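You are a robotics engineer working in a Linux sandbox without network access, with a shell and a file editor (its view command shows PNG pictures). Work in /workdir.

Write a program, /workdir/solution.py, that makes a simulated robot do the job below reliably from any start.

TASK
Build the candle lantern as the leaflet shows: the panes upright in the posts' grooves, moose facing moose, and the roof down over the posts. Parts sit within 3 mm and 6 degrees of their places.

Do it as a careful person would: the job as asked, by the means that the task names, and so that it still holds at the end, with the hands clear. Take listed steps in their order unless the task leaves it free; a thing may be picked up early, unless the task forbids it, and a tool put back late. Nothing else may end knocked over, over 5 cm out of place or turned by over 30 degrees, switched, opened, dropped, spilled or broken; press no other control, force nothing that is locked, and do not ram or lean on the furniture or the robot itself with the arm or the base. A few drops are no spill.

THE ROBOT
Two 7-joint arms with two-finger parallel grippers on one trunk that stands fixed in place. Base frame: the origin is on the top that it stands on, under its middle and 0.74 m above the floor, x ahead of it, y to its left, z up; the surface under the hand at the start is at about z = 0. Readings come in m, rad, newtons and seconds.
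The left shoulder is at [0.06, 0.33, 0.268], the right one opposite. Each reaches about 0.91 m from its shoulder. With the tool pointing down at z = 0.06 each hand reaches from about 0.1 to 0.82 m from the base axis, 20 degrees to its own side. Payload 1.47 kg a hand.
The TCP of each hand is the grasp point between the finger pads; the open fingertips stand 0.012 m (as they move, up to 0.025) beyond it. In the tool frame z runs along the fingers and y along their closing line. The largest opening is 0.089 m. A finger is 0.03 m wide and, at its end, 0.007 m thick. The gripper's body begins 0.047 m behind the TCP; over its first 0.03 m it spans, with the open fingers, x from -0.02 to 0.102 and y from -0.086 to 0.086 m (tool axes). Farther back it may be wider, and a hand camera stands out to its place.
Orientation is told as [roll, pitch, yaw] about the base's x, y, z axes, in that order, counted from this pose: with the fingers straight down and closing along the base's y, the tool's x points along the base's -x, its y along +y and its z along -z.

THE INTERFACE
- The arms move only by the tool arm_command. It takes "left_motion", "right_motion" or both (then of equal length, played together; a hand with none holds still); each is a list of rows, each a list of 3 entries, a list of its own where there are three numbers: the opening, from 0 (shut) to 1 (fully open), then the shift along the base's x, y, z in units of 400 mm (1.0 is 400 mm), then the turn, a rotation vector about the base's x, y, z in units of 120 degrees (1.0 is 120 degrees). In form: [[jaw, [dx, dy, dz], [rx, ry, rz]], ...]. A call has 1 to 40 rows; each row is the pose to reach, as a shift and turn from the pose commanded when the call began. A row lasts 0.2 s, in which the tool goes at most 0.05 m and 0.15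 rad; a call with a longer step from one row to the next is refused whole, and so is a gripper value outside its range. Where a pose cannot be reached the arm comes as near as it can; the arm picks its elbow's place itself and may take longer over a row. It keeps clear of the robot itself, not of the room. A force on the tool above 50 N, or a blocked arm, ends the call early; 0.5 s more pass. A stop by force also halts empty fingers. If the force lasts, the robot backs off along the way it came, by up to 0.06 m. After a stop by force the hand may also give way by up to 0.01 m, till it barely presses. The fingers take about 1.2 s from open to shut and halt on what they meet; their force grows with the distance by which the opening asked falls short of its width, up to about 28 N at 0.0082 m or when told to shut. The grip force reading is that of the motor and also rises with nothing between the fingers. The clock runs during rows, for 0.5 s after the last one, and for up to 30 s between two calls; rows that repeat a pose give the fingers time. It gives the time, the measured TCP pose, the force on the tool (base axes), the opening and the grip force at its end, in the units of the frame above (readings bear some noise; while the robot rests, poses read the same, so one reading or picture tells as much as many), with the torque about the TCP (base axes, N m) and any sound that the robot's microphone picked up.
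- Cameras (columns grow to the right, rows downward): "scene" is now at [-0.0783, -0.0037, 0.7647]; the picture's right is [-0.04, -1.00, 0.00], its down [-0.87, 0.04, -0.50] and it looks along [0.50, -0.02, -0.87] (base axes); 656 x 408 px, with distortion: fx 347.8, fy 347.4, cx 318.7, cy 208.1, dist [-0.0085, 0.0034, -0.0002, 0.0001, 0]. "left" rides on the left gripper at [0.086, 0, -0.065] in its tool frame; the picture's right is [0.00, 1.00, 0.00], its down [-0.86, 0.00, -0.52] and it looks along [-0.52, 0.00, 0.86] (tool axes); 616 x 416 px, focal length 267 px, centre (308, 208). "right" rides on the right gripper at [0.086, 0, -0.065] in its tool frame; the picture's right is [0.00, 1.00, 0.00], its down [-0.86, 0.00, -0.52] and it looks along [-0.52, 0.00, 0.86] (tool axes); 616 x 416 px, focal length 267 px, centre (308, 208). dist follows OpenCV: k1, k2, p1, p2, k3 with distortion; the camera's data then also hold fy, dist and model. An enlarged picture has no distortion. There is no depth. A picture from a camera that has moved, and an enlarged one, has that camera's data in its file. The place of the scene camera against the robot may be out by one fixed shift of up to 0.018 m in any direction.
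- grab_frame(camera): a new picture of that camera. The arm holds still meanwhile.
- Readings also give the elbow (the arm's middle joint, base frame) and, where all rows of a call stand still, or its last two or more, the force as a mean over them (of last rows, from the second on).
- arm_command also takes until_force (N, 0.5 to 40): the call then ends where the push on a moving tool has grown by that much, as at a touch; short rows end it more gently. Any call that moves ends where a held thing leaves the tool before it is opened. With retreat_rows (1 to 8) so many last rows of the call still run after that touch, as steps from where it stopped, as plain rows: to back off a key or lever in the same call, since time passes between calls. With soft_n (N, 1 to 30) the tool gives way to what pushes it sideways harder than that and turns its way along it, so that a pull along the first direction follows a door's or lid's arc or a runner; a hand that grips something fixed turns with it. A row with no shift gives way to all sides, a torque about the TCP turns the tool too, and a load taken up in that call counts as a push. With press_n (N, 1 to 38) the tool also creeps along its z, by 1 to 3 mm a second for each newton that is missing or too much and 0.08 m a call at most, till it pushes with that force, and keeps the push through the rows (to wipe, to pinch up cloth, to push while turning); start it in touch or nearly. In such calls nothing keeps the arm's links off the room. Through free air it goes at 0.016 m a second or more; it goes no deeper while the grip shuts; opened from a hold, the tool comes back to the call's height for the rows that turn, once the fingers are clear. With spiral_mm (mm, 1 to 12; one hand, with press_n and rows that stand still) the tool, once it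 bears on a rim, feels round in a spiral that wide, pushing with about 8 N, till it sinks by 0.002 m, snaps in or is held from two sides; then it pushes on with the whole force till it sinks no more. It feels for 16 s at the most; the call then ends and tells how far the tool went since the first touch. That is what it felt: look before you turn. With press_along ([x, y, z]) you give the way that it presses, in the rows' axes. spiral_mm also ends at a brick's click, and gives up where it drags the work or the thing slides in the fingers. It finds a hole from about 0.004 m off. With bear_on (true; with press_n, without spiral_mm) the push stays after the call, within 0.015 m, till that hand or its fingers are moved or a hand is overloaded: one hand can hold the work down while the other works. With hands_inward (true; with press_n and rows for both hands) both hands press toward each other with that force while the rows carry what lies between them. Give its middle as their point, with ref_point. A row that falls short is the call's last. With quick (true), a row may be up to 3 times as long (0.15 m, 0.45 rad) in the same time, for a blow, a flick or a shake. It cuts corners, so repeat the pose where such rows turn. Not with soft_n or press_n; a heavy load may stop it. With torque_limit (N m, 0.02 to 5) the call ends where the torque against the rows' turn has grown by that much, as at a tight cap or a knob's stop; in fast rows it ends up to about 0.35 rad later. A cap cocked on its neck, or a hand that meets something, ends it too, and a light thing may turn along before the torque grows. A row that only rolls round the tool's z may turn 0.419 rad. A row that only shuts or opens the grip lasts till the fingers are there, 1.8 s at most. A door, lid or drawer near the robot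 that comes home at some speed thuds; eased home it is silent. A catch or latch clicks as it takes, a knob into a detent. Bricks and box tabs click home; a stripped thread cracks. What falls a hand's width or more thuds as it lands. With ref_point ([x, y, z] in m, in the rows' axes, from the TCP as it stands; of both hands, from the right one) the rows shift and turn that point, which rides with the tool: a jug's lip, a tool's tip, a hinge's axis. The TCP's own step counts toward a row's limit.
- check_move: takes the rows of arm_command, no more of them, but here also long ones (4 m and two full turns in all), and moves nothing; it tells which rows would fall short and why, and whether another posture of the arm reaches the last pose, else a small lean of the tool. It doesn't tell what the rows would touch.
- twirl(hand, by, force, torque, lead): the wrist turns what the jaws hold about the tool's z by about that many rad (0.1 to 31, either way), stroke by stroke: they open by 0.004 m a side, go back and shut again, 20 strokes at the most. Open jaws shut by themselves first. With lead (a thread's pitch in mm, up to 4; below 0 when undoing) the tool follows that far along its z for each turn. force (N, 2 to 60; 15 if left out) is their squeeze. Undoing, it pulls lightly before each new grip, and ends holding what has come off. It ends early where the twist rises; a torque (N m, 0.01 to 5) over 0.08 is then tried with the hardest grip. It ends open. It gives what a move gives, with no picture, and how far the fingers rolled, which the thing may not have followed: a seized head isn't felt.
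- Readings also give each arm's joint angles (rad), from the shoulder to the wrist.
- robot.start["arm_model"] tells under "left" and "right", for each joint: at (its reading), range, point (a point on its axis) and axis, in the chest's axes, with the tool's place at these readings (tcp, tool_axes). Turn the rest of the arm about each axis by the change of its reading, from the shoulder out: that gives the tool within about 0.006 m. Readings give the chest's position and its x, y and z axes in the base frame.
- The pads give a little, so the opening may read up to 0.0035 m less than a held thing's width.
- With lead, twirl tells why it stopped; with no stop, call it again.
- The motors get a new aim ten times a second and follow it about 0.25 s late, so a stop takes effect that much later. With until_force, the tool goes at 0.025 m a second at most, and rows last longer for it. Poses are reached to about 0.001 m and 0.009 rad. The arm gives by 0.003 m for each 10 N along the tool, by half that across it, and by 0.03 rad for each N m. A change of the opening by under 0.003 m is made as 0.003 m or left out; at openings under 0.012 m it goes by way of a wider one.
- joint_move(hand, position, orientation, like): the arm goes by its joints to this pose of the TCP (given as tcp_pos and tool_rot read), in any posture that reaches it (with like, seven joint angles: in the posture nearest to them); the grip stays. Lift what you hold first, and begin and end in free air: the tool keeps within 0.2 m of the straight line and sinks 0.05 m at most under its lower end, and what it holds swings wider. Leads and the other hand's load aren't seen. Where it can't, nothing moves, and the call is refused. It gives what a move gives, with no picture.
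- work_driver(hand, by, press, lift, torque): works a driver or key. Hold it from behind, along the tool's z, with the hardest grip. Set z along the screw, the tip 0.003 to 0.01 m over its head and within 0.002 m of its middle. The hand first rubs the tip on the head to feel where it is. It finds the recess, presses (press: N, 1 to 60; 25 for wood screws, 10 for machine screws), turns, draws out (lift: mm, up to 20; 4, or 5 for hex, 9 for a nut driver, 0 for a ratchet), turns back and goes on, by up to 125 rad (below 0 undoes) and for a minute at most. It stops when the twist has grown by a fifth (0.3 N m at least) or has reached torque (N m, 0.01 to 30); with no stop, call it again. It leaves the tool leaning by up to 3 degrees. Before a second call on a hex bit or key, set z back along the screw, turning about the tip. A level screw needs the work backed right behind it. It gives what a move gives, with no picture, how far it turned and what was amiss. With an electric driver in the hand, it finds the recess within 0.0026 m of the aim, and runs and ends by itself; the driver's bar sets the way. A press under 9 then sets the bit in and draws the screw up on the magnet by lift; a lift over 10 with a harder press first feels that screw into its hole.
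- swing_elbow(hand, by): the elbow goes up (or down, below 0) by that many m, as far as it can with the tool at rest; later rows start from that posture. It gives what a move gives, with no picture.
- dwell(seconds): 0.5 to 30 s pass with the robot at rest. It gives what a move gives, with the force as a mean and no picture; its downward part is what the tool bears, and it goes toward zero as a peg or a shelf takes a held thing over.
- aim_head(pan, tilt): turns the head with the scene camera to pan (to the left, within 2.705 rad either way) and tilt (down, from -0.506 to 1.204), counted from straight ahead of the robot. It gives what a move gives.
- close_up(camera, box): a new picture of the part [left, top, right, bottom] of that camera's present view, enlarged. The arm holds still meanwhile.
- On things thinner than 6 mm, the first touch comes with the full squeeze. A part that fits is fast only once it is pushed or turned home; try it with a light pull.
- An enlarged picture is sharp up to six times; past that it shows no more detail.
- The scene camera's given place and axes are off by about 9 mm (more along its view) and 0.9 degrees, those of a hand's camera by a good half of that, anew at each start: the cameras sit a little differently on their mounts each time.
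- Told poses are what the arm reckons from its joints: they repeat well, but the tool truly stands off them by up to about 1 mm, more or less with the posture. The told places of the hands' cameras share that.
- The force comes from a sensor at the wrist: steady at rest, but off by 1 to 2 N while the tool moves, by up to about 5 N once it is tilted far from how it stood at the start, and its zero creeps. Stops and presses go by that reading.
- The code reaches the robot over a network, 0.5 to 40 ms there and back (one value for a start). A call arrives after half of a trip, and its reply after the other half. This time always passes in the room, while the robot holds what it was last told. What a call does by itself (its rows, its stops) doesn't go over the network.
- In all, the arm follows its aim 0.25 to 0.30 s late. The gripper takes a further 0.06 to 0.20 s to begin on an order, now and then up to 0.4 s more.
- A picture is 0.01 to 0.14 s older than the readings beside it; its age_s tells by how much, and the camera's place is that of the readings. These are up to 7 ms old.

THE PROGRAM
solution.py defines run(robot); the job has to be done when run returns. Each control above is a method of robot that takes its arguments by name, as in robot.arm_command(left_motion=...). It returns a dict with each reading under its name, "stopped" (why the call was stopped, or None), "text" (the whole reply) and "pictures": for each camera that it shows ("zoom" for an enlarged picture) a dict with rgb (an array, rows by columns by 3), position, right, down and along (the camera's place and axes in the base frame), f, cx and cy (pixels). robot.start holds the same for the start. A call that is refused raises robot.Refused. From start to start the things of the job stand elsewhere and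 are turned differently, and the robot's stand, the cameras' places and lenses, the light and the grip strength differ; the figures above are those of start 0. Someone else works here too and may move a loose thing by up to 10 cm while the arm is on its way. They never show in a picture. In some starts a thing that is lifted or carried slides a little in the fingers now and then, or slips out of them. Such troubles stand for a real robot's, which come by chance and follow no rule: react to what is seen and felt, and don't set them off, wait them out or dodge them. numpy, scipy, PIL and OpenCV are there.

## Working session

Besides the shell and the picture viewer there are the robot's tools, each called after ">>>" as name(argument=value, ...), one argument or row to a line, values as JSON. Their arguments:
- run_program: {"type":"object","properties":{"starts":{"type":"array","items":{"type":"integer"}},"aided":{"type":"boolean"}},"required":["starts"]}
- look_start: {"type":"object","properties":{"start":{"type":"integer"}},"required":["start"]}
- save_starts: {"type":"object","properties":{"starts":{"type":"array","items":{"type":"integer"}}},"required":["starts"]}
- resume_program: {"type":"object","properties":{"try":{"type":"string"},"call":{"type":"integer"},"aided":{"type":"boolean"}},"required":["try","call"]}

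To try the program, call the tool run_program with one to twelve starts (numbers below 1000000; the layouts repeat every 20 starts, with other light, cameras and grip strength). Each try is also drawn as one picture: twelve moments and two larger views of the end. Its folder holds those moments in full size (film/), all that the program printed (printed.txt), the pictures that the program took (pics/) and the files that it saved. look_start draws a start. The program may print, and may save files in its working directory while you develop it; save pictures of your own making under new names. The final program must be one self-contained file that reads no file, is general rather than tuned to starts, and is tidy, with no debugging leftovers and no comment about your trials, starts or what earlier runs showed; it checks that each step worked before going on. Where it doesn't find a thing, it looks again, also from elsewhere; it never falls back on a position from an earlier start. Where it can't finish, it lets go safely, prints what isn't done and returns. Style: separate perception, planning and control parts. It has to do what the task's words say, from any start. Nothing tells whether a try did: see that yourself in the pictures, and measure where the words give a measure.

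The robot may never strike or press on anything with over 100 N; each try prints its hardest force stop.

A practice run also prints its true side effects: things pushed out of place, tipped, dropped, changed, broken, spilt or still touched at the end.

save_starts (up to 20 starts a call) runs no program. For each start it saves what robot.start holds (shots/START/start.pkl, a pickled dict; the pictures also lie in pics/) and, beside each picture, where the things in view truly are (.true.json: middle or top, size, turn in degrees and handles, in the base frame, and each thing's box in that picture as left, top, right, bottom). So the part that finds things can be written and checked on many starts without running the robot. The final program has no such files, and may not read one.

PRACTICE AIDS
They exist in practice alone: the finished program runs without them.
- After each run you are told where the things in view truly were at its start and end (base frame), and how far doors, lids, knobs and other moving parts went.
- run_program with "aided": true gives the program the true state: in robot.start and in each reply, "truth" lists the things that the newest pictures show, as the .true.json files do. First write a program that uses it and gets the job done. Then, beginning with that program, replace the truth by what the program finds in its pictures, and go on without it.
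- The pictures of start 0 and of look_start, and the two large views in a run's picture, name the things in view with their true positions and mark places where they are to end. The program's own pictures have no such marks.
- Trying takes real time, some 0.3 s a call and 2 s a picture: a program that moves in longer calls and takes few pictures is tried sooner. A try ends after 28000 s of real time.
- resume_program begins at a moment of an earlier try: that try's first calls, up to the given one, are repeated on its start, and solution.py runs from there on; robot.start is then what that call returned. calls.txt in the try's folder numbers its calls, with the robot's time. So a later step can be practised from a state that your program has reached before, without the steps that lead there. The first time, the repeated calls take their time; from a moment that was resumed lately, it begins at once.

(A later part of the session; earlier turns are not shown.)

```bash
cd /workdir; cat dev/p3_percept.py
```

```text
# ======================================================================================
# Perception: things are spotted by their colours, then measured by their edges
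# ======================================================================================

BENCH_LOW, BENCH_HIGH = np.array([0.0, -0.46]), np.array([0.64, 0.46])
DIRECTIONS = 8


@dataclass
class Camera:
    """A pinhole camera.  The axes of its pose are the picture's right, down and along."""
    pose: np.ndarray
    f: float
    centre: np.ndarray
    size: np.ndarray

    @classmethod
    def of_picture(cls, picture):
        axes = np.array([picture["right"], picture["down"], picture["along"]]).T
        T = pose(picture["position"], Rotation.from_matrix(axes).as_rotvec())
        return cls(T, picture["f"], np.array([picture["cx"], picture["cy"]]) - 0.5,
                   np.array(picture["rgb"].shape[1::-1]))

    def at(self, T):
        return Camera(T, self.f, self.centre, self.size)

    @property
    def eye(self):
        return self.pose[:3, 3]

    def pixels(self, points):
        return self.flatten(apply(inverse(self.pose), points))

    def flatten(self, local):
        return self.centre + self.f * local[..., :2] / np.maximum(local[..., 2:], 0.005)

    def shows(self, pixels, border=0):
        return ((pixels >= border) & (pixels <= self.size - 1 - border)).all(axis=-1)

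    def box_round(self, points):
        """The box, of the picture's proportions, that holds these points."""
        pixels = np.clip(self.pixels(points) + 0.5, 0, self.size)
        low, high = pixels.min(axis=0), pixels.max(axis=0)
        half = self.size / 2 * np.clip(((high - low) / self.size).max(), 1 / 6, 1)
        middle = np.clip((low + high) / 2, half, self.size - half)
        return np.r_[np.maximum(middle - half, 0), np.minimum(middle + half, self.size)].tolist()


def ramp(values, zero, one):
    return np.clip((values - zero) / (one - zero), 0, 1)


def read_at(image, pixels):
    """The image's values at these pixels (rows, columns, 2); 0 outside."""
    pixels = np.clip(pixels, -9, 9999).astype(np.float32)
    return cv2.remap(image, pixels[..., 0], pixels[..., 1], cv2.INTER_LINEAR)


class View:
    """A picture with its camera, and the pose of the hand that carried the camera."""

    def __init__(self, rgb, camera, hand=None, opening=0.0):
        self.rgb, self.camera, self.hand = rgb.astype(np.float32), camera, hand
        self.opening = opening
        self.fingers = [] if hand is None else [solid.at(hand) for solid in hand_solids(opening)[:2]]
        self.widened = {}

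    @cached_property
    def colours(self):
        """How much each pixel has of each colour, with the bench top as the white balance."""
        logs = np.log(cv2.GaussianBlur(self.rgb, (0, 0), 0.8) + 4)
        red, warm = logs[..., 0] - logs[..., 1], logs[..., 1] - logs[..., 2]
        light = logs[..., :2].mean(axis=-1)
        bench = self.camera.pixels(patch(0.24, 0, 0.4, count=80) + (0.28, 0, 0))
        bench = bench[self.camera.shows(bench)].astype(int)
        at = (bench[:, 1], bench[:, 0]) if len(bench) > 50 else ...
        red, warm = red - np.median(red[at]) + 0.30, warm - np.median(warm[at]) + 0.27
        light = light - np.median(light[at])
        maps = {
            "yellow": ramp(warm, 0.6, 0.85) * ramp(red, 0.33, 0.25) * ramp(red, 0.0, 0.07),
            "orange": ramp(warm, 0.62, 0.8) * ramp(red, 0.27, 0.35) * ramp(red - warm, -0.15, -0.3),
            "green": ramp(red, 0.14, 0.04) * ramp(warm, 0.2, 0.32),
            "copper": (ramp(red, 0.39, 0.48) * ramp(red - warm, -0.4, -0.25)
                       * ramp(light, -0.75, -0.5)),
            "dark": ramp(light, -0.25, -0.6),
            "brown": ramp(light, -0.15, -0.45) * ramp(red, 0.32, 0.42),
            "pale": (ramp(warm, 0.33, 0.43) * ramp(warm, 0.85, 0.7) * ramp(red, 0.45, 0.38)
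                     * ramp(red, 0.15, 0.22) * ramp(light, -0.35, -0.1)),
            "white": ramp(np.abs(red) + np.abs(warm), 0.32, 0.2) * ramp(light, -0.1, 0.1),
            "wax": ramp(warm - red, 0.33, 0.45) * ramp(red, 0.42, 0.34) * ramp(red, 0.0, 0.1),
            "amber": ramp(warm, 0.33, 0.7) * ramp(red, 0.18, 0.28) * ramp(warm - red, 0.0, 0.15),
            "leaf": np.maximum(ramp(warm - red, 0.25, 0.4) * ramp(red, 0.32, 0.24),
                               ramp(red, 0.14, 0.04) * ramp(warm, 0.1, 0.2)),
            "ink": np.maximum(ramp(light, -0.4, -0.7), ramp(red + warm, 0.4, 0.25) * ramp(light, 0.1, -0.1)),
            "walnut": ramp(light, -0.05, -0.5) * ramp(red, 0.05, 0.2),
        }
        maps["print"] = np.maximum(maps["orange"], maps["green"])
        maps["redness"] = red
        return {name: values.astype(np.float32) for name, values in maps.items()}

    def covered_by(self, things, margin):
        """1 for the pixels in or near the outlines of these things and of the fingers, else 0."""
        covered, bodies = np.zeros(self.rgb.shape[:2], np.float32), [thing.points() for thing in things]
        if self.hand is not None:
            bodies += [apply(self.hand, body) for body in hand_bodies(self.opening)[:2]]
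        for body in bodies:
            ahead = body[apply(inverse(self.camera.pose), body)[:, 2] > 0.02]
            if len(ahead):
                cv2.fillConvexPoly(covered, cv2.convexHull(self.camera.pixels(ahead).astype(np.int32)), 1)
        return cv2.dilate(covered, np.ones((2 * int(margin) + 1,) * 2))

    @cached_property
    def edge_maps(self):
        """For each direction, how surely an edge that faces that way runs through each pixel."""
        logs = cv2.GaussianBlur(np.log(self.rgb + 12), (0, 0), 1.0)
        across, down = (cv2.Sobel(logs, -1, *order) / 8 for order in ((1, 0), (0, 1)))
        xx, yy, xy = ((a * b).sum(axis=-1) for a, b in ((across,) * 2, (down,) * 2, (across, down)))
        faint = max(0.015, 3 * np.sqrt(np.median(xx + yy)))
        maps = []
        for twice in np.arange(DIRECTIONS) * 2 * np.pi / DIRECTIONS:
            strength = np.sqrt(np.maximum((xx - yy) * np.cos(twice) + 2 * xy * np.sin(twice), 0))
            maps.append((strength / (strength + faint)).astype(np.float32))
        return maps

    def edges_within(self, reach):
        """The edge maps, with each edge spread this many pixels to its sides."""
        reach = int(round(reach))
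        if reach not in self.widened:
            disc = cv2.getStructuringElement(cv2.MORPH_ELLIPSE, (2 * reach + 1,) * 2)
            self.widened[reach] = np.array([cv2.GaussianBlur(cv2.dilate(m, disc), (0, 0), 0.5 + reach / 2)
                                            for m in self.edge_maps])
        return self.widened[reach]

    def nearest_edges(self, pixels, normals, reach):
        """How far along its normal each pixel is from an edge, and whether there is one."""
        steps = np.arange(-reach - 3, reach + 3.01, 0.5)
        tangents = normals[:, ::-1] * (1, -1)
        line = pixels[:, None] + steps[:, None] * normals[:, None]
        profile = np.mean([read_at(self.rgb, line + k * tangents[:, None]) for k in range(-3, 4)], axis=0)
        profile /= profile.mean(axis=1, keepdims=True) + 12
        slope = 2 * np.linalg.norm(ndimage.gaussian_filter1d(profile, 1.6, axis=1, order=1), axis=2)
        before, here, after = slope[:, :-2], slope[:, 1:-1], slope[:, 2:]
        steps = steps[1:-1]
        faint = max(0.012, 2.5 * np.percentile(slope, 25))
        peaks = (here > before) & (here >= after) & (here > faint) & (np.abs(steps) <= reach)
        best = np.argmax(peaks * here * np.exp(-(steps / reach) ** 2), axis=1)
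        before, here, after, found = (a[np.arange(len(best)), best] for a in (before, here, after, peaks))
        fraction = 0.5 * (before - after) / np.minimum(before - 2 * here + after, -1e-9)
        return steps[best] + 0.5 * np.clip(fraction, -0.5, 0.5), found


def likely_places(view, shape, low, high, yaws=None, count=4):
    """The likeliest places of an upright shape within a part of the bench, by colour."""
    cell = 0.003
    if yaws is None:
        yaws = np.arange(0, shape.period, 0.08) if shape.period else [0.0]
    rim = int(max(np.hypot(*points[:, :2].T).max() for _, _, points in shape.colours) / cell) + 2
    nx, ny = ((np.asarray(high) - low) / cell).astype(int) + 1
    xs, ys = np.meshgrid(low[0] + cell * np.arange(-rim, nx + rim),
                         low[1] + cell * np.arange(-rim, ny + rim), indexing="ij")
    layers = {}
    scores = np.zeros((len(yaws), nx, ny), np.float32)
    for colour, weight, points in shape.colours:
        for point in points:
            key = colour, round(point[2], 3)
            if key not in layers:
                plane = np.stack([xs, ys, np.full_like(xs, point[2])], axis=-1)
                layers[key] = read_at(view.colours[colour], view.camera.pixels(plane))
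            turned = complex(*point[:2]) * np.exp(1j * np.asarray(yaws)) / cell
            for score, i, j in zip(scores, rim + np.rint(turned.real).astype(int),
                                   rim + np.rint(turned.imag).astype(int)):
                score += weight / len(points) * layers[key][i:i + nx, j:j + ny]
    best = scores.max(axis=0) / sum(weight for _, weight, _ in shape.colours if weight > 0)
    places = []
    for _ in range(count):
        i, j = np.unravel_index(best.argmax(), best.shape)
        yaw = yaws[scores[:, i, j].argmax()]
        places.append((float(best[i, j]), upright(low[0] + cell * i, low[1] + cell * j, 0, yaw)))
        best[max(0, i - 8):i + 9, max(0, j - 8):j + 9] = -9
    return places


def visible_edges(camera, shape, T, blockers, most=320):
    """Points on the shape's edges that the camera sees, in its own frame, with their normals in
    the picture."""
    eye = apply(inverse(T), camera.eye)
    lines = shape.outline(eye)
    ends = camera.pixels(apply(T, lines))
    lengths = np.minimum(np.linalg.norm(ends[:, 1] - ends[:, 0], axis=1), 900)
    counts = np.where(lengths > 2.5, np.ceil(lengths / 7), 0).astype(int)
    which = np.repeat(np.arange(len(lines)), counts)
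    share = (np.arange(len(which)) - np.repeat(np.cumsum(counts) - counts, counts) + 0.5) / counts[which]
    points = lines[which, 0] + share[:, None] * (lines[which, 1] - lines[which, 0])
    normals = unit(ends[which, 1] - ends[which, 0])[:, ::-1] * (1, -1)
    seen = camera.shows(camera.pixels(apply(T, points)), border=7)
    for solid in shape.solids:
        seen[seen] = ~solid.hides(eye, points[seen], -0.00005)
    for solid in blockers:
        seen[seen] = ~solid.hides(camera.eye, apply(T, points[seen]), 0.0005)
    kept = np.flatnonzero(seen)
    if len(kept) > most:
        kept = kept[np.linspace(0, len(kept) - 1, most).astype(int)]
    return points[kept], normals[kept]


@dataclass
class Fit:
    pose: np.ndarray
    support: float   # the share of the visible edges that were found where the pose puts them


class EdgeFit:
    """Lays a shape's edges on those of a picture.

    The pose may differ from the guess by `spread`: three shifts and three turns in the axes of
    `frame`, which is the guess itself unless given.
    """

    def __init__(self, view, shape, guess, spread, blockers=(), frame=None):
        self.view, self.shape, self.blockers = view, shape, blockers
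        self.spread = np.asarray(spread, float)
        self.free = np.flatnonzero(self.spread)
        self.frame = guess if frame is None else frame
        self.inner = inverse(self.frame) @ guess

    def pose_at(self, x):
        return self.frame @ pose(x[:3], x[3:]) @ self.inner

    def edges_at(self, x, most=320):
        return visible_edges(self.view.camera, self.shape, self.pose_at(x), self.blockers, most)

    @cached_property
    def expected(self):
        """How many edge points are in sight at the guess."""
        return len(self.edges_at(np.zeros(6))[0])

    def pixels_at(self, trials, points):
        """The points' pixels under each of many trial poses."""
        to_camera = inverse(self.view.camera.pose) @ self.frame
        turns = to_camera[:3, :3] @ Rotation.from_rotvec(trials[:, 3:]).as_matrix()
        local = apply(self.inner, points) @ turns.transpose(0, 2, 1)
        return self.view.camera.flatten(local + apply(to_camera, trials[:, :3])[:, None])

    def slopes_at(self, x, points, normals):
        """The points' pixels, and how fast each free number moves them along their normals."""
        pixels = self.pixels_at(x + np.vstack([np.zeros(6), 1e-5 * np.eye(6)[self.free]]), points)
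        return pixels[0], ((pixels[1:] - pixels[0]) * normals).sum(axis=-1).T / 1e-5

    def shares(self, slopes):
        """Each point's say in the fit.  A few short edges may be all that fix the pose one way."""
        moves = slopes * self.spread[self.free]
        leverage = (moves @ np.linalg.inv(moves.T @ moves + len(moves) * np.eye(len(self.free))) * moves).sum(axis=1)
        return 0.4 / len(moves) + 0.6 * leverage / leverage.sum()

    def scores(self, trials, points, normals, reach, shares=None):
        maps = self.view.edges_within(reach)
        facing = np.rint(np.arctan2(normals[:, 1], normals[:, 0]) / np.pi * DIRECTIONS).astype(int)
        out = []
        for batch in np.array_split(trials, len(trials) // 2000 + 1):
            pixels = np.rint(self.pixels_at(batch, points)).astype(int)
            inside = np.clip(pixels, 0, self.view.camera.size - 1)
            strength = maps[facing % DIRECTIONS, inside[..., 1], inside[..., 0]]
            out.append(np.average(np.where((inside == pixels).all(axis=-1), strength, 0.3), 1, shares))
        return np.concatenate(out)

    def search(self):
        """The few best poses of a grid over the spread, followed into ever finer grids."""
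        points, normals = self.edges_at(np.zeros(6), most=150)
        if len(points) < 8:
            return []
        per_pixel = np.zeros(6)
        slopes = self.slopes_at(np.zeros(6), points, normals)[1]
        per_pixel[self.free] = 1 / np.maximum(np.percentile(np.abs(slopes), 97, axis=0), 1e-6)
        extent = self.spread / np.maximum(per_pixel, 1e-12)
        pitch = 3.0
        while np.prod(2 * np.floor(extent / pitch + 0.5) + 1) > 16000:
            pitch *= 1.15
        axes = [np.arange(-n, n + 1) for n in np.floor(extent / pitch + 0.5)]
        trials = np.array(list(itertools.product(*axes))) * pitch * per_pixel
        while True:
            order = np.argsort(-self.scores(trials, points, normals, pitch / 2, self.shares(slopes)))
            leaders = trials[order[:1]]
            for trial in trials[order[1:400]]:
                apart = np.abs(leaders - trial)[:, self.free] / per_pixel[self.free]
                if len(leaders) < 10 and apart.max(axis=1).min() > 1.2 * max(pitch, 3):
                    leaders = np.vstack([leaders, trial])
            if pitch < 2:
                return leaders[:4]
            pitch /= 2
            around = np.array(list(itertools.product(*[(-1, 0, 1) if e > pitch else (0,) for e in extent])))
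            trials = (leaders[:, None] + around * pitch * per_pixel).reshape(-1, 6)

    def refine(self, x):
        """Least squares on the distances to the nearest edges, held loosely to the guess."""
        x, prior = x.copy(), 2 / self.spread[self.free]
        for reach in (3.0, 2.0, 1.5):
            points, normals = self.edges_at(x)
            if len(points) < 8:
                return Fit(self.pose_at(x), 0.0)
            pixels, slopes = self.slopes_at(x, points, normals)
            offsets, found = self.view.nearest_edges(pixels, normals, reach)
            step = np.zeros(len(self.free))
            for _ in range(5):
                weights = found / (1 + ((offsets - slopes @ step) / (0.35 * reach)) ** 2) / 2
                step = np.linalg.solve(slopes.T @ (weights[:, None] * slopes) + np.diag(prior ** 2),
                                       slopes.T @ (weights * offsets) - prior ** 2 * x[self.free])
            x[self.free] += step
        agreeing = self.shares(slopes) @ (found & (np.abs(offsets - slopes @ step) < 1.2))
        return Fit(self.pose_at(x), agreeing * min(1.0, len(points) / (0.9 * self.expected)))

    def best(self):
        fits = [self.refine(x) for x in self.search()] or [Fit(self.pose_at(np.zeros(6)), 0.0)]
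        return max(fits, key=lambda fit: fit.support)


def on_bench(shift, turn):
    """The spread of a thing that stands upright at a known height."""
    return shift, shift, 0, 0, 0, turn


def line_of_sight(camera, point):
    """A frame at the point whose z points at the camera and whose x points right in the picture."""
    z = unit(camera.eye - point)
    x = unit(np.cross(z, np.cross(camera.pose[:3, 0], z)))
    T = pose(point)
    T[:3, :3] = np.array([x, np.cross(z, x), z]).T
    return T


def base_in_camera(view, guess, shift, depth, blockers):
    """The base's pose in the camera's frame, fitted without trust in the camera's place."""
    frame = line_of_sight(view.camera, apply(guess, (0, 0, BASE_TOP)))
    fit = EdgeFit(view, BASE, guess, (shift, shift, depth, 0.03, 0.03, 0.06), blockers, frame).best()
    return Fit(inverse(view.camera.pose) @ fit.pose, fit.support)


def edge_strength(view, edges, shape, T, blockers):
    """How clearly these edges of the shape show; not a number where they are out of sight."""
    fit = EdgeFit(view, Shape("detail", edges, shape.solids), T, np.zeros(6), blockers)
    points, normals = fit.edges_at(np.zeros(6))
    return fit.scores(np.zeros((1, 6)), points, normals, 1)[0] if len(points) else np.nan


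def fallen_part(view, shape, guess, blockers):
    """The pose of a part that may lie any way, also end for end."""
    if shape in PANES:
        ways, spread = [guess], (0.005, 0.003, 0.005, 0.05, 0.08, 0.05)
    else:
        ways = [guess, guess @ pose(2 * shape.middle, (np.pi, 0, 0))]
        spread = (0.005, 0.005, shape.middle[2] / 4, 0.12, 0.12, shape.period / 2)
    fits = [EdgeFit(view, shape, T, spread, blockers, T @ pose(shape.middle)).best() for T in ways]
    return fits[0] if len(fits) == 1 else max(fits, key=lambda fit: fit.support + np.nan_to_num(
        edge_strength(view, shape.telltale, shape, fit.pose, blockers) - 0.4))


def groove_turn(view, T, blockers):
    """The pose of a post turned so that its grooves face +x and +y, and how clear that is."""
    strengths = [edge_strength(view, groove_edges()[:3], PLAIN_POST, T @ turn, blockers) for turn in quarter_turns()]
    pairs = np.array(strengths) + np.roll(strengths, -1)
    if np.isnan(pairs).any():
        return T, 0.0
    order = np.argsort(-pairs)
    return T @ quarter_turns()[order[0]], float(pairs[order[0]] - pairs[order[1]])


def felt_pane(guess, touches):
    """The pose of a pane whose foot touched at these two points, all in the hand's frame, and
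    whether it was level."""
    first, second = apply(inverse(guess), touches)
    swing = np.arctan((first[2] - second[2]) / (second[0] - first[0]))
    level = abs(swing) < 0.025
    pinch = pose(apply(inverse(guess), (0, 0, -0.015)))
    swung = guess if level else guess @ pinch @ pose(turn=(0, swing, 0)) @ inverse(pinch)
    return swung @ pose((0, 0, apply(inverse(swung), touches)[:, 2].mean())), level


def held_pane(view, guess):
    """The pose of a pane in the fingers, whose foot has been felt.  The camera sees only its end, a
    plain strip.  The strip's sides tell the pane's plane, its lower corner the pane's place in it."""
    fit = EdgeFit(view, PANE_END, guess, (0, 0.0015, 0, 0.012, 0, 0.02), view.fingers, view.hand).best()
    heights = np.arange(0.55 * PANE_HEIGHT, -0.05, -0.0001)
    lines = apply(fit.pose, [[(-PANE_HALF, y, z) for z in heights] for y in (-0.0007, 0, 0.0007)])
    pixels = view.camera.pixels(lines)
    along = np.cumsum(np.r_[0, np.linalg.norm(np.diff(pixels[1], axis=0), axis=1)])
    even = np.searchsorted(along, np.arange(0, along[-1], 0.5))
    even = even[view.camera.shows(pixels[1, even], border=1)]
    profile = np.log(read_at(cv2.GaussianBlur(view.rgb, (0, 0), 0.7), pixels[:, even]).mean(axis=0) + 12)
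    change = 2 * np.linalg.norm(ndimage.gaussian_filter1d(profile, 2.5, axis=0, order=1), axis=1)
    before = np.maximum.accumulate(np.r_[[0.006] * 12, change[:-12]])
    end = heights[even[np.argmax(np.minimum(change, 0.1) + 0.01 * change - 2 * before)]]
    eye = apply(inverse(fit.pose), view.camera.eye)
    shift = end * (eye[0] + PANE_HALF) / (end - eye[2])
    return Fit(fit.pose @ pose((shift, 0, 0)), fit.support if abs(shift) < 0.008 else 0.0)


def held_part(view, shape, guess):
    """The pose of a part in the fingers, where it may have slid."""
    if shape in PANES:
        return held_pane(view, guess)
    frame = upright(*view.hand[:3, 3], yaw_of(view.hand))
    as_gripped = EdgeFit(view, shape, guess, (0.002, 0.0015, 0.002, 0.012, 0.012, 0.02), view.fingers, frame).best()
    slid = EdgeFit(view, shape, shifted(guess, (0, 0, -0.013)), (0.006, 0.0015, 0.022, 0.012, 0.1, 0.02),
                   view.fingers, frame).best()
    return slid if slid.support > as_gripped.support + 0.06 else as_gripped


def mooseness(view, T):
    """Above 0 where the pane's sky is the moose pane's orange, below 0 where it is green."""
    sky = view.camera.pixels(apply(T, SLOTTED_PANE.colours[0][2]))
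    return float(np.median(read_at(view.colours["redness"], sky[None]))) - 0.28


def calibrate_mount(sightings, mount):
    """The camera's pose on the hand that best explains the base as seen from several hand poses.

    Each sighting is the hand's pose and the base's pose in the camera's frame.  Returns the mount,
    the base's pose, and how far each sighting disagrees.
    """
    marks = np.vstack([square(POST_SPACING, BASE_TOP), square(BASE_HALF, BASE_TOP)])
    first = sightings[0][0] @ mount @ sightings[0][1]

    def unpack(x):
        return mount @ pose(x[:3], x[3:6]), upright(*(first[:2, 3] + x[6:8]), 0, yaw_of(first) + x[8])

    def errors(x):
        camera, base = unpack(x)
        out = []
        for hand, seen in sightings:
            expected, measured = apply(inverse(hand @ camera) @ base, marks), apply(seen, marks)
            out.append((unit(expected) - unit(measured)) * np.linalg.norm(measured, axis=1, keepdims=True))
        return np.array(out)

    def residuals(x):
        return np.r_[errors(x).ravel() / (0.5 * MM), x[:3] / (6 * MM), x[3:6] / 0.012]

    x = least_squares(residuals, np.zeros(9), x_scale=0.001, loss="soft_l1").x
    return *unpack(x), np.linalg.norm(errors(x), axis=2).mean(axis=1)
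```

```bash
cd /workdir; cat dev/p4_plan.py
```

```text
# ======================================================================================
# Planning: which hand takes which part how, and which way it goes
# ======================================================================================

SHOULDERS = {"left": np.array([0.06, 0.33]), "right": np.array([0.06, -0.33])}
OTHER = {"left": "right", "right": "left"}
PARKED = {"left": upright(0.24, 0.54, 0.40, 2.2), "right": upright(0.24, -0.54, 0.40, -2.2)}
WAITING = {"left": upright(0.40, 0.32, 0.48, 2.0), "right": upright(0.40, -0.32, 0.48, -2.0)}
HOVER = 0.195      # with the TCP this high, the fingers pass over everything that stands
SLIDE_ROOM = 0.04  # a part can slide this far down in the fingers before it falls
OFFER_HEIGHT = 0.29   # at which one hand holds a part for the other
SEARCH_PLACES = [np.array(place) for place in itertools.product((0.15, 0.33, 0.51), (-0.36, -0.18, 0, 0.18, 0.36))]
LOOKOUTS = [np.array(place) for place in ((0.27, -0.33), (0.27, 0.33), (0.27, 0), (0.43, -0.25), (0.43, 0.25))]
LEANS = (0.0, 0.35, -0.35)    # of the hand about its closing line, for places close to a shoulder


@dataclass
class Handling:
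    """How a kind of part is taken."""
    height: float      # of the TCP above the part's foot
    width: float       # between the pads
    opening: float     # on the way down and after letting go
    turns: tuple       # the yaws that the hand may have against the part


ROUND = np.arange(24) * np.pi / 12
SQUARE = tuple(np.arange(4) * QUARTER)
HANDLING = {
    CANDLE: Handling(0.052, 0.036, 0.058, ROUND),
    POST: Handling(0.112, 0.020, 0.040, SQUARE),
    MOOSE: Handling(0.100, 0.003, 0.024, SQUARE[::2]),
    ROOF: Handling(0.066, 0.037, 0.060, SQUARE),
}


@dataclass
class SideGrip:
    """A way to take a part that has fallen."""
    height: float      # of the fingers above its foot that leaves just room for the other hand
    span: tuple        # the least and the greatest height that will do
    width: float
    opening: float
    depth: float       # how far the shut fingertips go beyond the part's axis
    sides: tuple = (1, 1)         # whether the hand may come along the part's x and along its y
    turns: tuple = SQUARE[::2]    # of the hand, from closing across the part's length
    rolls: tuple = (0,)           # of the hand round the part's length


SIDE_GRIPS = {
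    CANDLE: [SideGrip(0.015, (0.01, 0.05), 0.036, 0.058, 0.018),
             SideGrip(0.015, (0.01, 0.05), 0.036, 0.054, 0.008, rolls=(0.3, -0.3)),
             SideGrip(0.030, (0.03, 0.03), 0.060, FULL_OPENING, -0.003, turns=SQUARE[1::2])],
    POST: [SideGrip(0.060, (0.025, 0.121), 0.020, 0.040, 0.010)],
    MOOSE: [SideGrip(0.050, (0.01, 0.101), 0.081, FULL_OPENING, 0.0015, (0, 1)),
            SideGrip(0.050, (0.03, 0.05), 0.003, 0.024, -0.016, (1, 0))],
}
for table in (HANDLING, SIDE_GRIPS):
    table[PLAIN_POST], table[PINE] = table[POST], table[MOOSE]


def bearing(side, point):
    dx, dy = point[:2] - SHOULDERS[side]
    return np.arctan2(dy, dx)


def wrist_angle(side, hand):
    """The wrist's roll for a hand that points down; its stops are at 0 and at a full turn."""
    return (yaw_of(hand) - bearing(side, hand[:3, 3])) % (2 * np.pi)


def strain(side, hand):
    """How awkward a pose is for an arm: below 1 it is easy, at infinity out of reach."""
    tcp_wrist_camera = apply(hand, [(0, 0, 0), (0, 0, 0.2), (-0.09, 0, 0.07)])[:, :2]
    own = (np.linalg.norm(tcp_wrist_camera[:2] - SHOULDERS[side], axis=1) + (0.06, 0)).min()
    other = (np.linalg.norm(tcp_wrist_camera - SHOULDERS[side] * (1, -1), axis=1) + (0.06, 0, -0.04)).min()
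    roll = abs(wrist_angle(side, hand) - np.pi)
    if not 0.125 < own < 0.78 or other < 0.125 or roll > np.pi - 0.3 or lean_of(hand) > 0.85:
        return np.inf
    return (0.05 * roll + 2 * ramp(roll, np.pi - 0.8, np.pi - 0.3) + 4 * ramp(own, 0.23, 0.14)
            + 2 * ramp(own, 0.5, 0.78) + 5 * ramp(other, 0.24, 0.13) + 4 * lean_of(hand))


def clearance(hand, opening, things, load=()):
    """The least room between the things and the hand with the points of its load."""
    corners = apply(hand, np.vstack(hand_bodies(opening) + list(load)))
    room = 0.1
    for thing in things:
        if distance(hand, thing.pose) > thing.shape.radius + 0.3:
            continue
        points = apply(inverse(hand) @ thing.pose, thing.shape.skeleton)
        room = min([room] + [solid.gap(points).min() for solid in hand_solids(opening)]
                   + [solid.gap(corners).min() for solid in thing.solids()])
    return room


def cost_of(side, hand, opening, things):
    cost = strain(side, hand)
    if np.isfinite(cost):
        room = min(clearance(hand, opening, things), apply(hand, np.vstack(hand_bodies(opening)))[:, 2].min())
        cost += np.inf if room < 0.003 else 6 * ramp(room, 0.025, 0.003) ** 2
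    return cost


def straight(start, goal, step, turn_step=0.12):
    """Poses at even steps along the straight way, without the start."""
    turn = np.linalg.norm(turn_between(start, goal))
    count = max(1, int(np.ceil(distance(start, goal) / step)), int(np.ceil(turn / turn_step)))
    return [blend(start, goal, (k + 1) / count) for k in range(count)]


def crossing(side, start, roll, goal, step=0.035, turn_step=0.125):
    """Poses on the way to the goal that go round the shoulders and the mast, and roll the wrist
    from its present angle within its range."""
    leans = [upright(0, 0, 0, -yaw_of(T)) @ T for T in (start, goal)]
    fine = []
    for share in np.linspace(0, 1, 61):
        point = start[:3, 3] + share * (goal[:3, 3] - start[:3, 3])
        for centre, keep in ((SHOULDERS["left"], 0.24), (SHOULDERS["right"], 0.24), (np.zeros(2), 0.22)):
            ends = [min(keep, np.linalg.norm(T[:2, 3] - centre)) for T in (start, goal)]
            keep = np.interp(share, (0, 0.3, 0.7, 1), (ends[0], keep, keep, ends[1]))
            keep = min(keep, max(ends) + distance(start, goal) / 4)
            away = point[:2] - centre
            point[:2] = centre + unit(away) * max(keep, np.linalg.norm(away))
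        yaw = bearing(side, point) + roll + share * (wrist_angle(side, goal) - roll)
        T = upright(0, 0, 0, yaw) @ blend(*leans, share)
        T[:3, 3] = point
        fine.append(T)
    lengths = np.cumsum([0] + [max(distance(a, b) / step, np.linalg.norm(turn_between(a, b)) / turn_step, 1e-9)
                               for a, b in zip(fine, fine[1:])])
    marks = np.interp(np.linspace(0, lengths[-1], int(lengths[-1]) + 2)[1:], lengths, np.arange(61))
    return [blend(fine[min(int(m), 59)], fine[min(int(m), 59) + 1], m - min(int(m), 59)) for m in marks]


def safe_height(way, least, opening, things, load):
    """The lowest height at which the hand and its load clear the things all along the way."""
    height = least
    for hand in way[::2] + way[-1:]:
        while height < 0.5 and clearance(at_height(hand, height), opening, things, load) < 0.022:
            height += 0.01
    return height


def holds_on(part):
    """The hand's poses on the top of a part, in the part's frame.  A fallen one may leave less room."""
    handling = HANDLING[part.shape]
    heights = (handling.height, handling.height + 0.01)[:1 + part.fallen]
    return [upright(0, 0, height, turn) @ pose(turn=(0, lean, 0))
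            for height, turn, lean in itertools.product(heights, handling.turns, LEANS)]


def backed_off(hand, by):
    """The hand's pose this far back on its way in: as steeply up as its open fingers allow."""
    return shifted(hand, by * unit(UP - hand[:3, 1] * hand[2, 1]))


def in_fingers(shape, T):
    """The pose, in the hand's frame, that a part at T takes as the pads square it up."""
    across = T[1, :3]
    if shape in (CANDLE, ROOF) and abs(across[2]) < 0.7:
        across = across * (1, 1, 0)
    else:
        across = across * (np.abs(across) == np.abs(across).max())
    T = pose(turn=np.cross(T[:3, :3] @ unit(across), (0, 1, 0))) @ T
    T = shifted(T, (0, -apply(T, shape.middle)[1], 0))
    return max(like_poses(shape, T), key=lambda like: like[0, 0]) if shape in PANES else T


def like_poses(shape, T):
    """The poses in which the shape is the same as in this one."""
    turns = np.arange(0, 2 * np.pi - 1e-6, shape.period) if shape.period else ROUND
    return [T @ upright(0, 0, 0, turn) for turn in turns]


@dataclass
class Plan:
    cost: float
    side: str
    part: Thing
    hands: list               # the hand's poses where it meets the part and where it leaves it
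    grip: object = None       # none for a push
    seat: np.ndarray = None   # the part's final pose on the base, if this grip can bring it there

    def repeats(self, side, hand):
        return side == self.side and any(distance(hand, T) < 0.015 and np.linalg.norm(turn_between(hand, T)) < 0.3
                                         for T in self.hands)


def puts_for(bench, side, part, hold, costs):
    """Yields the cost, the part's pose on the base and the hand's pose for each way into a seat.
    `hold` is the hand's pose on the part; `costs` keeps the costs that are known already."""
    things = bench.things(but=[part, bench.other_hand])
    for seat in bench.free_seats(part.shape):
        for like in like_poses(part.shape, seat):
            put = bench.base.pose @ like @ hold
            key = tuple(put.round(2).flat)
            if key not in costs:
                costs[key] = cost_of(side, put, HANDLING[part.shape].opening, things)
            yield costs[key], like, put


def top_plans(bench, part, side):
    """Yields the ways for this arm to bring the part, held by its top, to a seat."""
    handling, costs = HANDLING[part.shape], {}
    if part.shape not in PANES and lean_of(part.pose) > STANDING and not part.held:
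        return
    for hold in [inverse(part.place)] if part.held else holds_on(part):
        picks = [] if part.held else [(part.pose if part.fallen else straightened(part.pose)) @ hold]
        first = sum(cost_of(side, pick, handling.opening, bench.things(but=[part])) for pick in picks)
        if np.isfinite(first):
            for second, seat, put in puts_for(bench, side, part, hold, costs):
                roll = np.ptp([wrist_angle(side, hand) for hand in picks + [put]])
                yield Plan(first + second + 0.05 * roll, side, part, picks + [put], handling, seat)


def partner_cost(bench, part, side):
    """How hard it would be for the other arm to set the part into a seat."""
    costs = {}
    puts = [put for hold in holds_on(part) for put in puts_for(bench, OTHER[side], part, hold, costs)]
    return min([8] + [cost for cost, _, _ in puts])


def leaves_room(shape, hold):
    """Whether this hold on a part's side lets the other hand at its top: low, square, camera down."""
    return hold[2, 0] > 0.96 and hold[2, 3] < SIDE_GRIPS[shape][0].height + 0.005


def side_holds(grip, T):
    """Yields the hand's poses, in the part's frame, on a part that has fallen to T.  Where the part
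    seems to lie flat, the fingers close level."""
    up = T[2, :2] * np.maximum(grip.sides, np.abs(T[2, :2]) < 0.1)
    across = upright(0, 0, 0, np.arctan2(-up[1], -up[0])) @ pose(turn=(0, -QUARTER, 0))
    heights = [height for height in grip.height + 0.01 * outward(7) if grip.span[0] <= height <= grip.span[1]]
    for height, roll, turn, lean in itertools.product(heights, grip.rolls, grip.turns, 0.18 * outward(4)):
        tips = upright(0, 0, height, roll) @ across @ upright(0, 0, -grip.depth, turn) @ pose(turn=(0, lean, 0))
        yield tips @ pose((finger_reach(grip.width) + TIP_HALF * abs(np.tan(lean))) * UP)


def side_plans(bench, part, side):
    """Yields the ways for this arm to take a fallen part by its side, and no other part with it."""
    extra = 5 + partner_cost(bench, part, side)
    others = [other for other in bench.things(but=[part]) if other in bench.parts]
    for grip in SIDE_GRIPS[part.shape]:
        for hold in side_holds(grip, part.pose):
            hand = part.pose @ hold
            way_in = [backed_off(hand, by) for by in (0.06, 0.03, 0.008)]
            cost = np.mean([cost_of(side, T, grip.opening, bench.things()) for T in way_in])
            if np.isfinite(cost) and clearance(backed_off(hand, -0.007), max(grip.width - 0.008, 0), others) > 0.002:
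                cost += 3 * (not leaves_room(part.shape, hold)) + 10 * abs(hold[2, 3] - grip.height)
                yield Plan(cost + extra, side, part, [hand], grip)


def clear_pushes(bench, part):
    """Yields the pushes that bring a fallen part more into the open without meeting anything: how
    crowded it still lies then, the point that is pushed, and its shift.  Pushed off its middle, a
    part also swings."""
    points, others = part.points(), bench.things(but=[part])
    around = KDTree(np.vstack([other.points() for other in others])[:, :2])
    solids = [solid for other in others for solid in other.solids()]

    def crowding(shifts):
        return ramp(around.query((points + shifts)[:, :2])[0], 0.08, 0).mean()

    def depth(shifts):
        return -min(0, *[solid.gap(points + shifts + 0.004 * UP).min() for solid in solids])

    lines = ((0, 0.12), (0, 0.06), (0, 0.03), (0.02, 0.05), (-0.02, 0.05), (0.045, 0.04), (-0.045, 0.04))
    for heading, (aside, length) in itertools.product(np.arctan2(*part.pose[1::-1, 2]) + ROUND[::2], lines):
        along, across, _ = apply(inverse(upright(*part.middle, heading)), points).T
        way, in_line = upright(0, 0, 0, heading)[:3, 0], np.abs(across - aside) < 0.009
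        rear = in_line & (along < along[in_line].min(initial=0.01) + 0.004)
        shifts = length * np.outer((aside * across + 0.035 ** 2) / (aside ** 2 + 0.035 ** 2), way)
        end, shares = (part.middle + length * way)[:2], np.arange(0.002, length, 0.002) / length
        if (rear.any() and ((BENCH_LOW < end) & (end < BENCH_HIGH)).all() and crowding(shifts) < crowding(0) - 0.04
                and all(depth(share * shifts) < depth(0) + 2 * MM for share in shares)):
            yield crowding(shifts), points[rear].mean(axis=0), length * way


def pushing_plans(bench, part, side):
    """Yields the ways for this arm to make the best of those pushes with shut fingertips."""
    others, fingertips = bench.things(but=[part]), square(TIP_HALF, -finger_reach(0), 0.008)
    for crowding, point, shift in sorted(clear_pushes(bench, part), key=lambda push: push[0])[:16]:
        way = unit(shift)
        heights = {max(floor + 0.0005, point[2] - 0.012) for floor in (0, RACK_TOP) if floor < point[2] + 0.005}
        for height, turn, lean, roll in itertools.product(heights, SQUARE, 0.45 * outward(1), 0.35 * outward(1)):
            hand = upright(0, 0, 0, np.arctan2(way[1], way[0]) + turn) @ pose(turn=(roll, lean, 0))
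            corners = apply(hand, fingertips)
            start = shifted(hand, np.r_[(point - 0.024 * way - corners.mean(axis=0))[:2], height - corners[:, 2].min()])
            end = shifted(start, shift + 0.012 * way)
            cost = cost_of(side, shifted(start, 0.006 * UP), 0, bench.things()) + strain(side, end)
            if np.isfinite(cost) and all(clearance(shifted(T, 0.006 * UP), 0, others) > 0.003
                                         for T in straight(start, end, 0.015)):
                yield Plan(cost + 12 * crowding, side, part, [start, end])


def offers(bench, side, hold):
    """Poses in which a level hand holds its part upright for the other one, the best first."""
    choices, mirror = [], np.sign(SHOULDERS[side][1])
    for x, y, slant in itertools.product((0.3, 0.35, 0.4), np.arange(0.05, 0.36, 0.05), (0.5, 0.9, -0.4)):
        spot = np.array([x, -mirror * y])
        yaw = bearing(side, spot) + mirror * slant - np.arctan2(-hold[1, 2], -hold[0, 2])
        far = np.linalg.norm(spot - SHOULDERS[side] * (1, -1))
        cost = 10 * abs(far - 0.33) + 2 * ramp(np.linalg.norm(spot - bench.base.pose[:2, 3]), 0.2, 0.05) + y
        choices.append((cost + abs(slant - 0.6), at_height(upright(*spot, 0, yaw) @ hold, OFFER_HEIGHT)))
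    return [hand for _, hand in sorted(choices, key=lambda choice: choice[0])]


def laying_plans(bench, part, side, giver):
    """Yields the ways for this arm to lay down a part that it holds by its side, each costed also
    by how well the giver can take it from there."""
    axis, things, best = part.place[:3, 2], bench.things(but=[part]), SIDE_GRIPS[part.shape][0]
    lean = np.sign(axis[0]) * np.arcsin(axis[2])
    for spot, turn in itertools.product(free_spots(bench, part, np.array([0.35, 0]))[::3], SQUARE):
        hand = upright(0, 0, 0, turn) @ pose(turn=(0, lean, 0))
        points = apply(hand @ part.place, part.shape.skeleton)
        hand = shifted(hand, np.r_[spot - points.mean(axis=0)[:2], -points[:, 2].min()])
        anew = hand @ part.place @ next(side_holds(best, hand @ part.place))
        laying = cost_of(side, backed_off(hand, 0.02), best.opening, things)
        taking = cost_of(giver, backed_off(anew, 0.02), best.opening, things)
        yield Plan(laying + min(taking, 8), side, part, [hand])


def free_spots(bench, part, near):
    """Places on the bench with room all round, the nearest first."""
    taken = np.vstack([thing.points() for thing in bench.things(but=[part])])[:, :2]
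    spots = np.array(list(itertools.product(np.arange(0.14, 0.52, 0.02), np.arange(-0.32, 0.33, 0.02))))
    room = np.linalg.norm(spots[:, None] - taken, axis=2).min(axis=1)
    costs = np.linalg.norm(spots - near[:2], axis=1) + 10 * np.maximum(0.14 - room, 0)
    return [spots[k] for k in np.argsort(costs) if room[k] > 0.095]


def easiest(side, choices):
    """The hand poses of these (extra cost, pose) pairs that seem in reach, the easiest first."""
    costs = [extra + strain(side, hand) + 5 * ramp(np.linalg.norm(apply(hand, (-0.04, 0, 0))[:2]), 0.22, 0.12)
             for extra, hand in choices]
    return [choices[k][1] for k in np.argsort(costs) if np.isfinite(costs[k])]


def vantages(side, thing, yaw):
    """Hand poses from which to measure a thing, the handiest first.  A pane is seen from outside."""
    lowest = max(HOVER, thing.points()[:, 2].max() + 0.06)
    choices = []
    for turn, back, up in itertools.product(np.arange(-6, 6) * np.pi / 6, (0.03, 0.08), (0, 0.06)):
        hand = upright(*thing.pose[:2, 3], lowest + up, yaw + turn) @ pose((-back, 0, 0))
        extra = 0.4 * abs(turn) + 2 * back + up
        if thing.shape in PANES and thing.holder:
            outside = thing.pose[:3, 1] * np.sign(thing.pose[:3, 1] @ (thing.pose - thing.holder.pose)[:3, 3])
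            hand = shifted(hand, 0.06 * outside * (1, 1, 0))
            aside = (hand @ CAMERA_MOUNT - thing.pose)[:3, 3] @ outside
            extra += 1.5 * ramp(aside, 0.11, 0.04) + 9 * (abs(aside) < 0.04)
        choices.append((extra, hand))
    return easiest(side, choices)


def calibration_poses(side, base):
    """For each of five stances round the base, near and far and off the middle, some hand poses."""
    stances = ((0.36, 0.03, 0.08), (HOVER, 0.0, -0.06), (0.36, 0.03, -0.08), (HOVER, 0.0, 0.06), (HOVER, 0.02, 0))
    for roll, (height, back, aside) in zip(np.linspace(1.0, 2 * np.pi - 1.0, 5), stances):
        choices = []
        for turn, more, flip in itertools.product(np.arange(-3, 4) * 0.25, (0, 0.04, -0.04), (1, 0, -1)):
            hand = upright(*base[:2, 3], height, bearing(side, base[:3, 3]) + roll + turn)
            choices.append((abs(turn) + 8 * abs(more) + 0.3 * (1 - flip),
                            hand @ pose((-back - more, flip * aside, 0))))
        yield easiest(side, choices)


def pane_entry(mouth):
    """The poses that lead a pane into two grooves, one corner first.

    The grooves are barely wider apart than the pane, but a post gives way a little at its top.  So
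    the tilted pane's low corner enters with room to spare, leans on its groove, and thereby makes
    room for the other one.  `mouth` is the pane's pose with its foot level with the posts' tops.
    """
    def tilted(inset, height, tilt):
        corner = pose((inset + GROOVE_FLOOR - POST_SPACING, 0, height), (0, -tilt, 0))
        return mouth @ corner @ pose((PANE_HALF, 0, 0))

    return [tilted(0.003, 0.003, 0.11), tilted(0.003, -0.005, 0.11), tilted(-0.0006, -0.005, 0.11),
            tilted(-0.0010, -0.005, 0.0), tilted(0.0005, -0.012, 0.0)]
```

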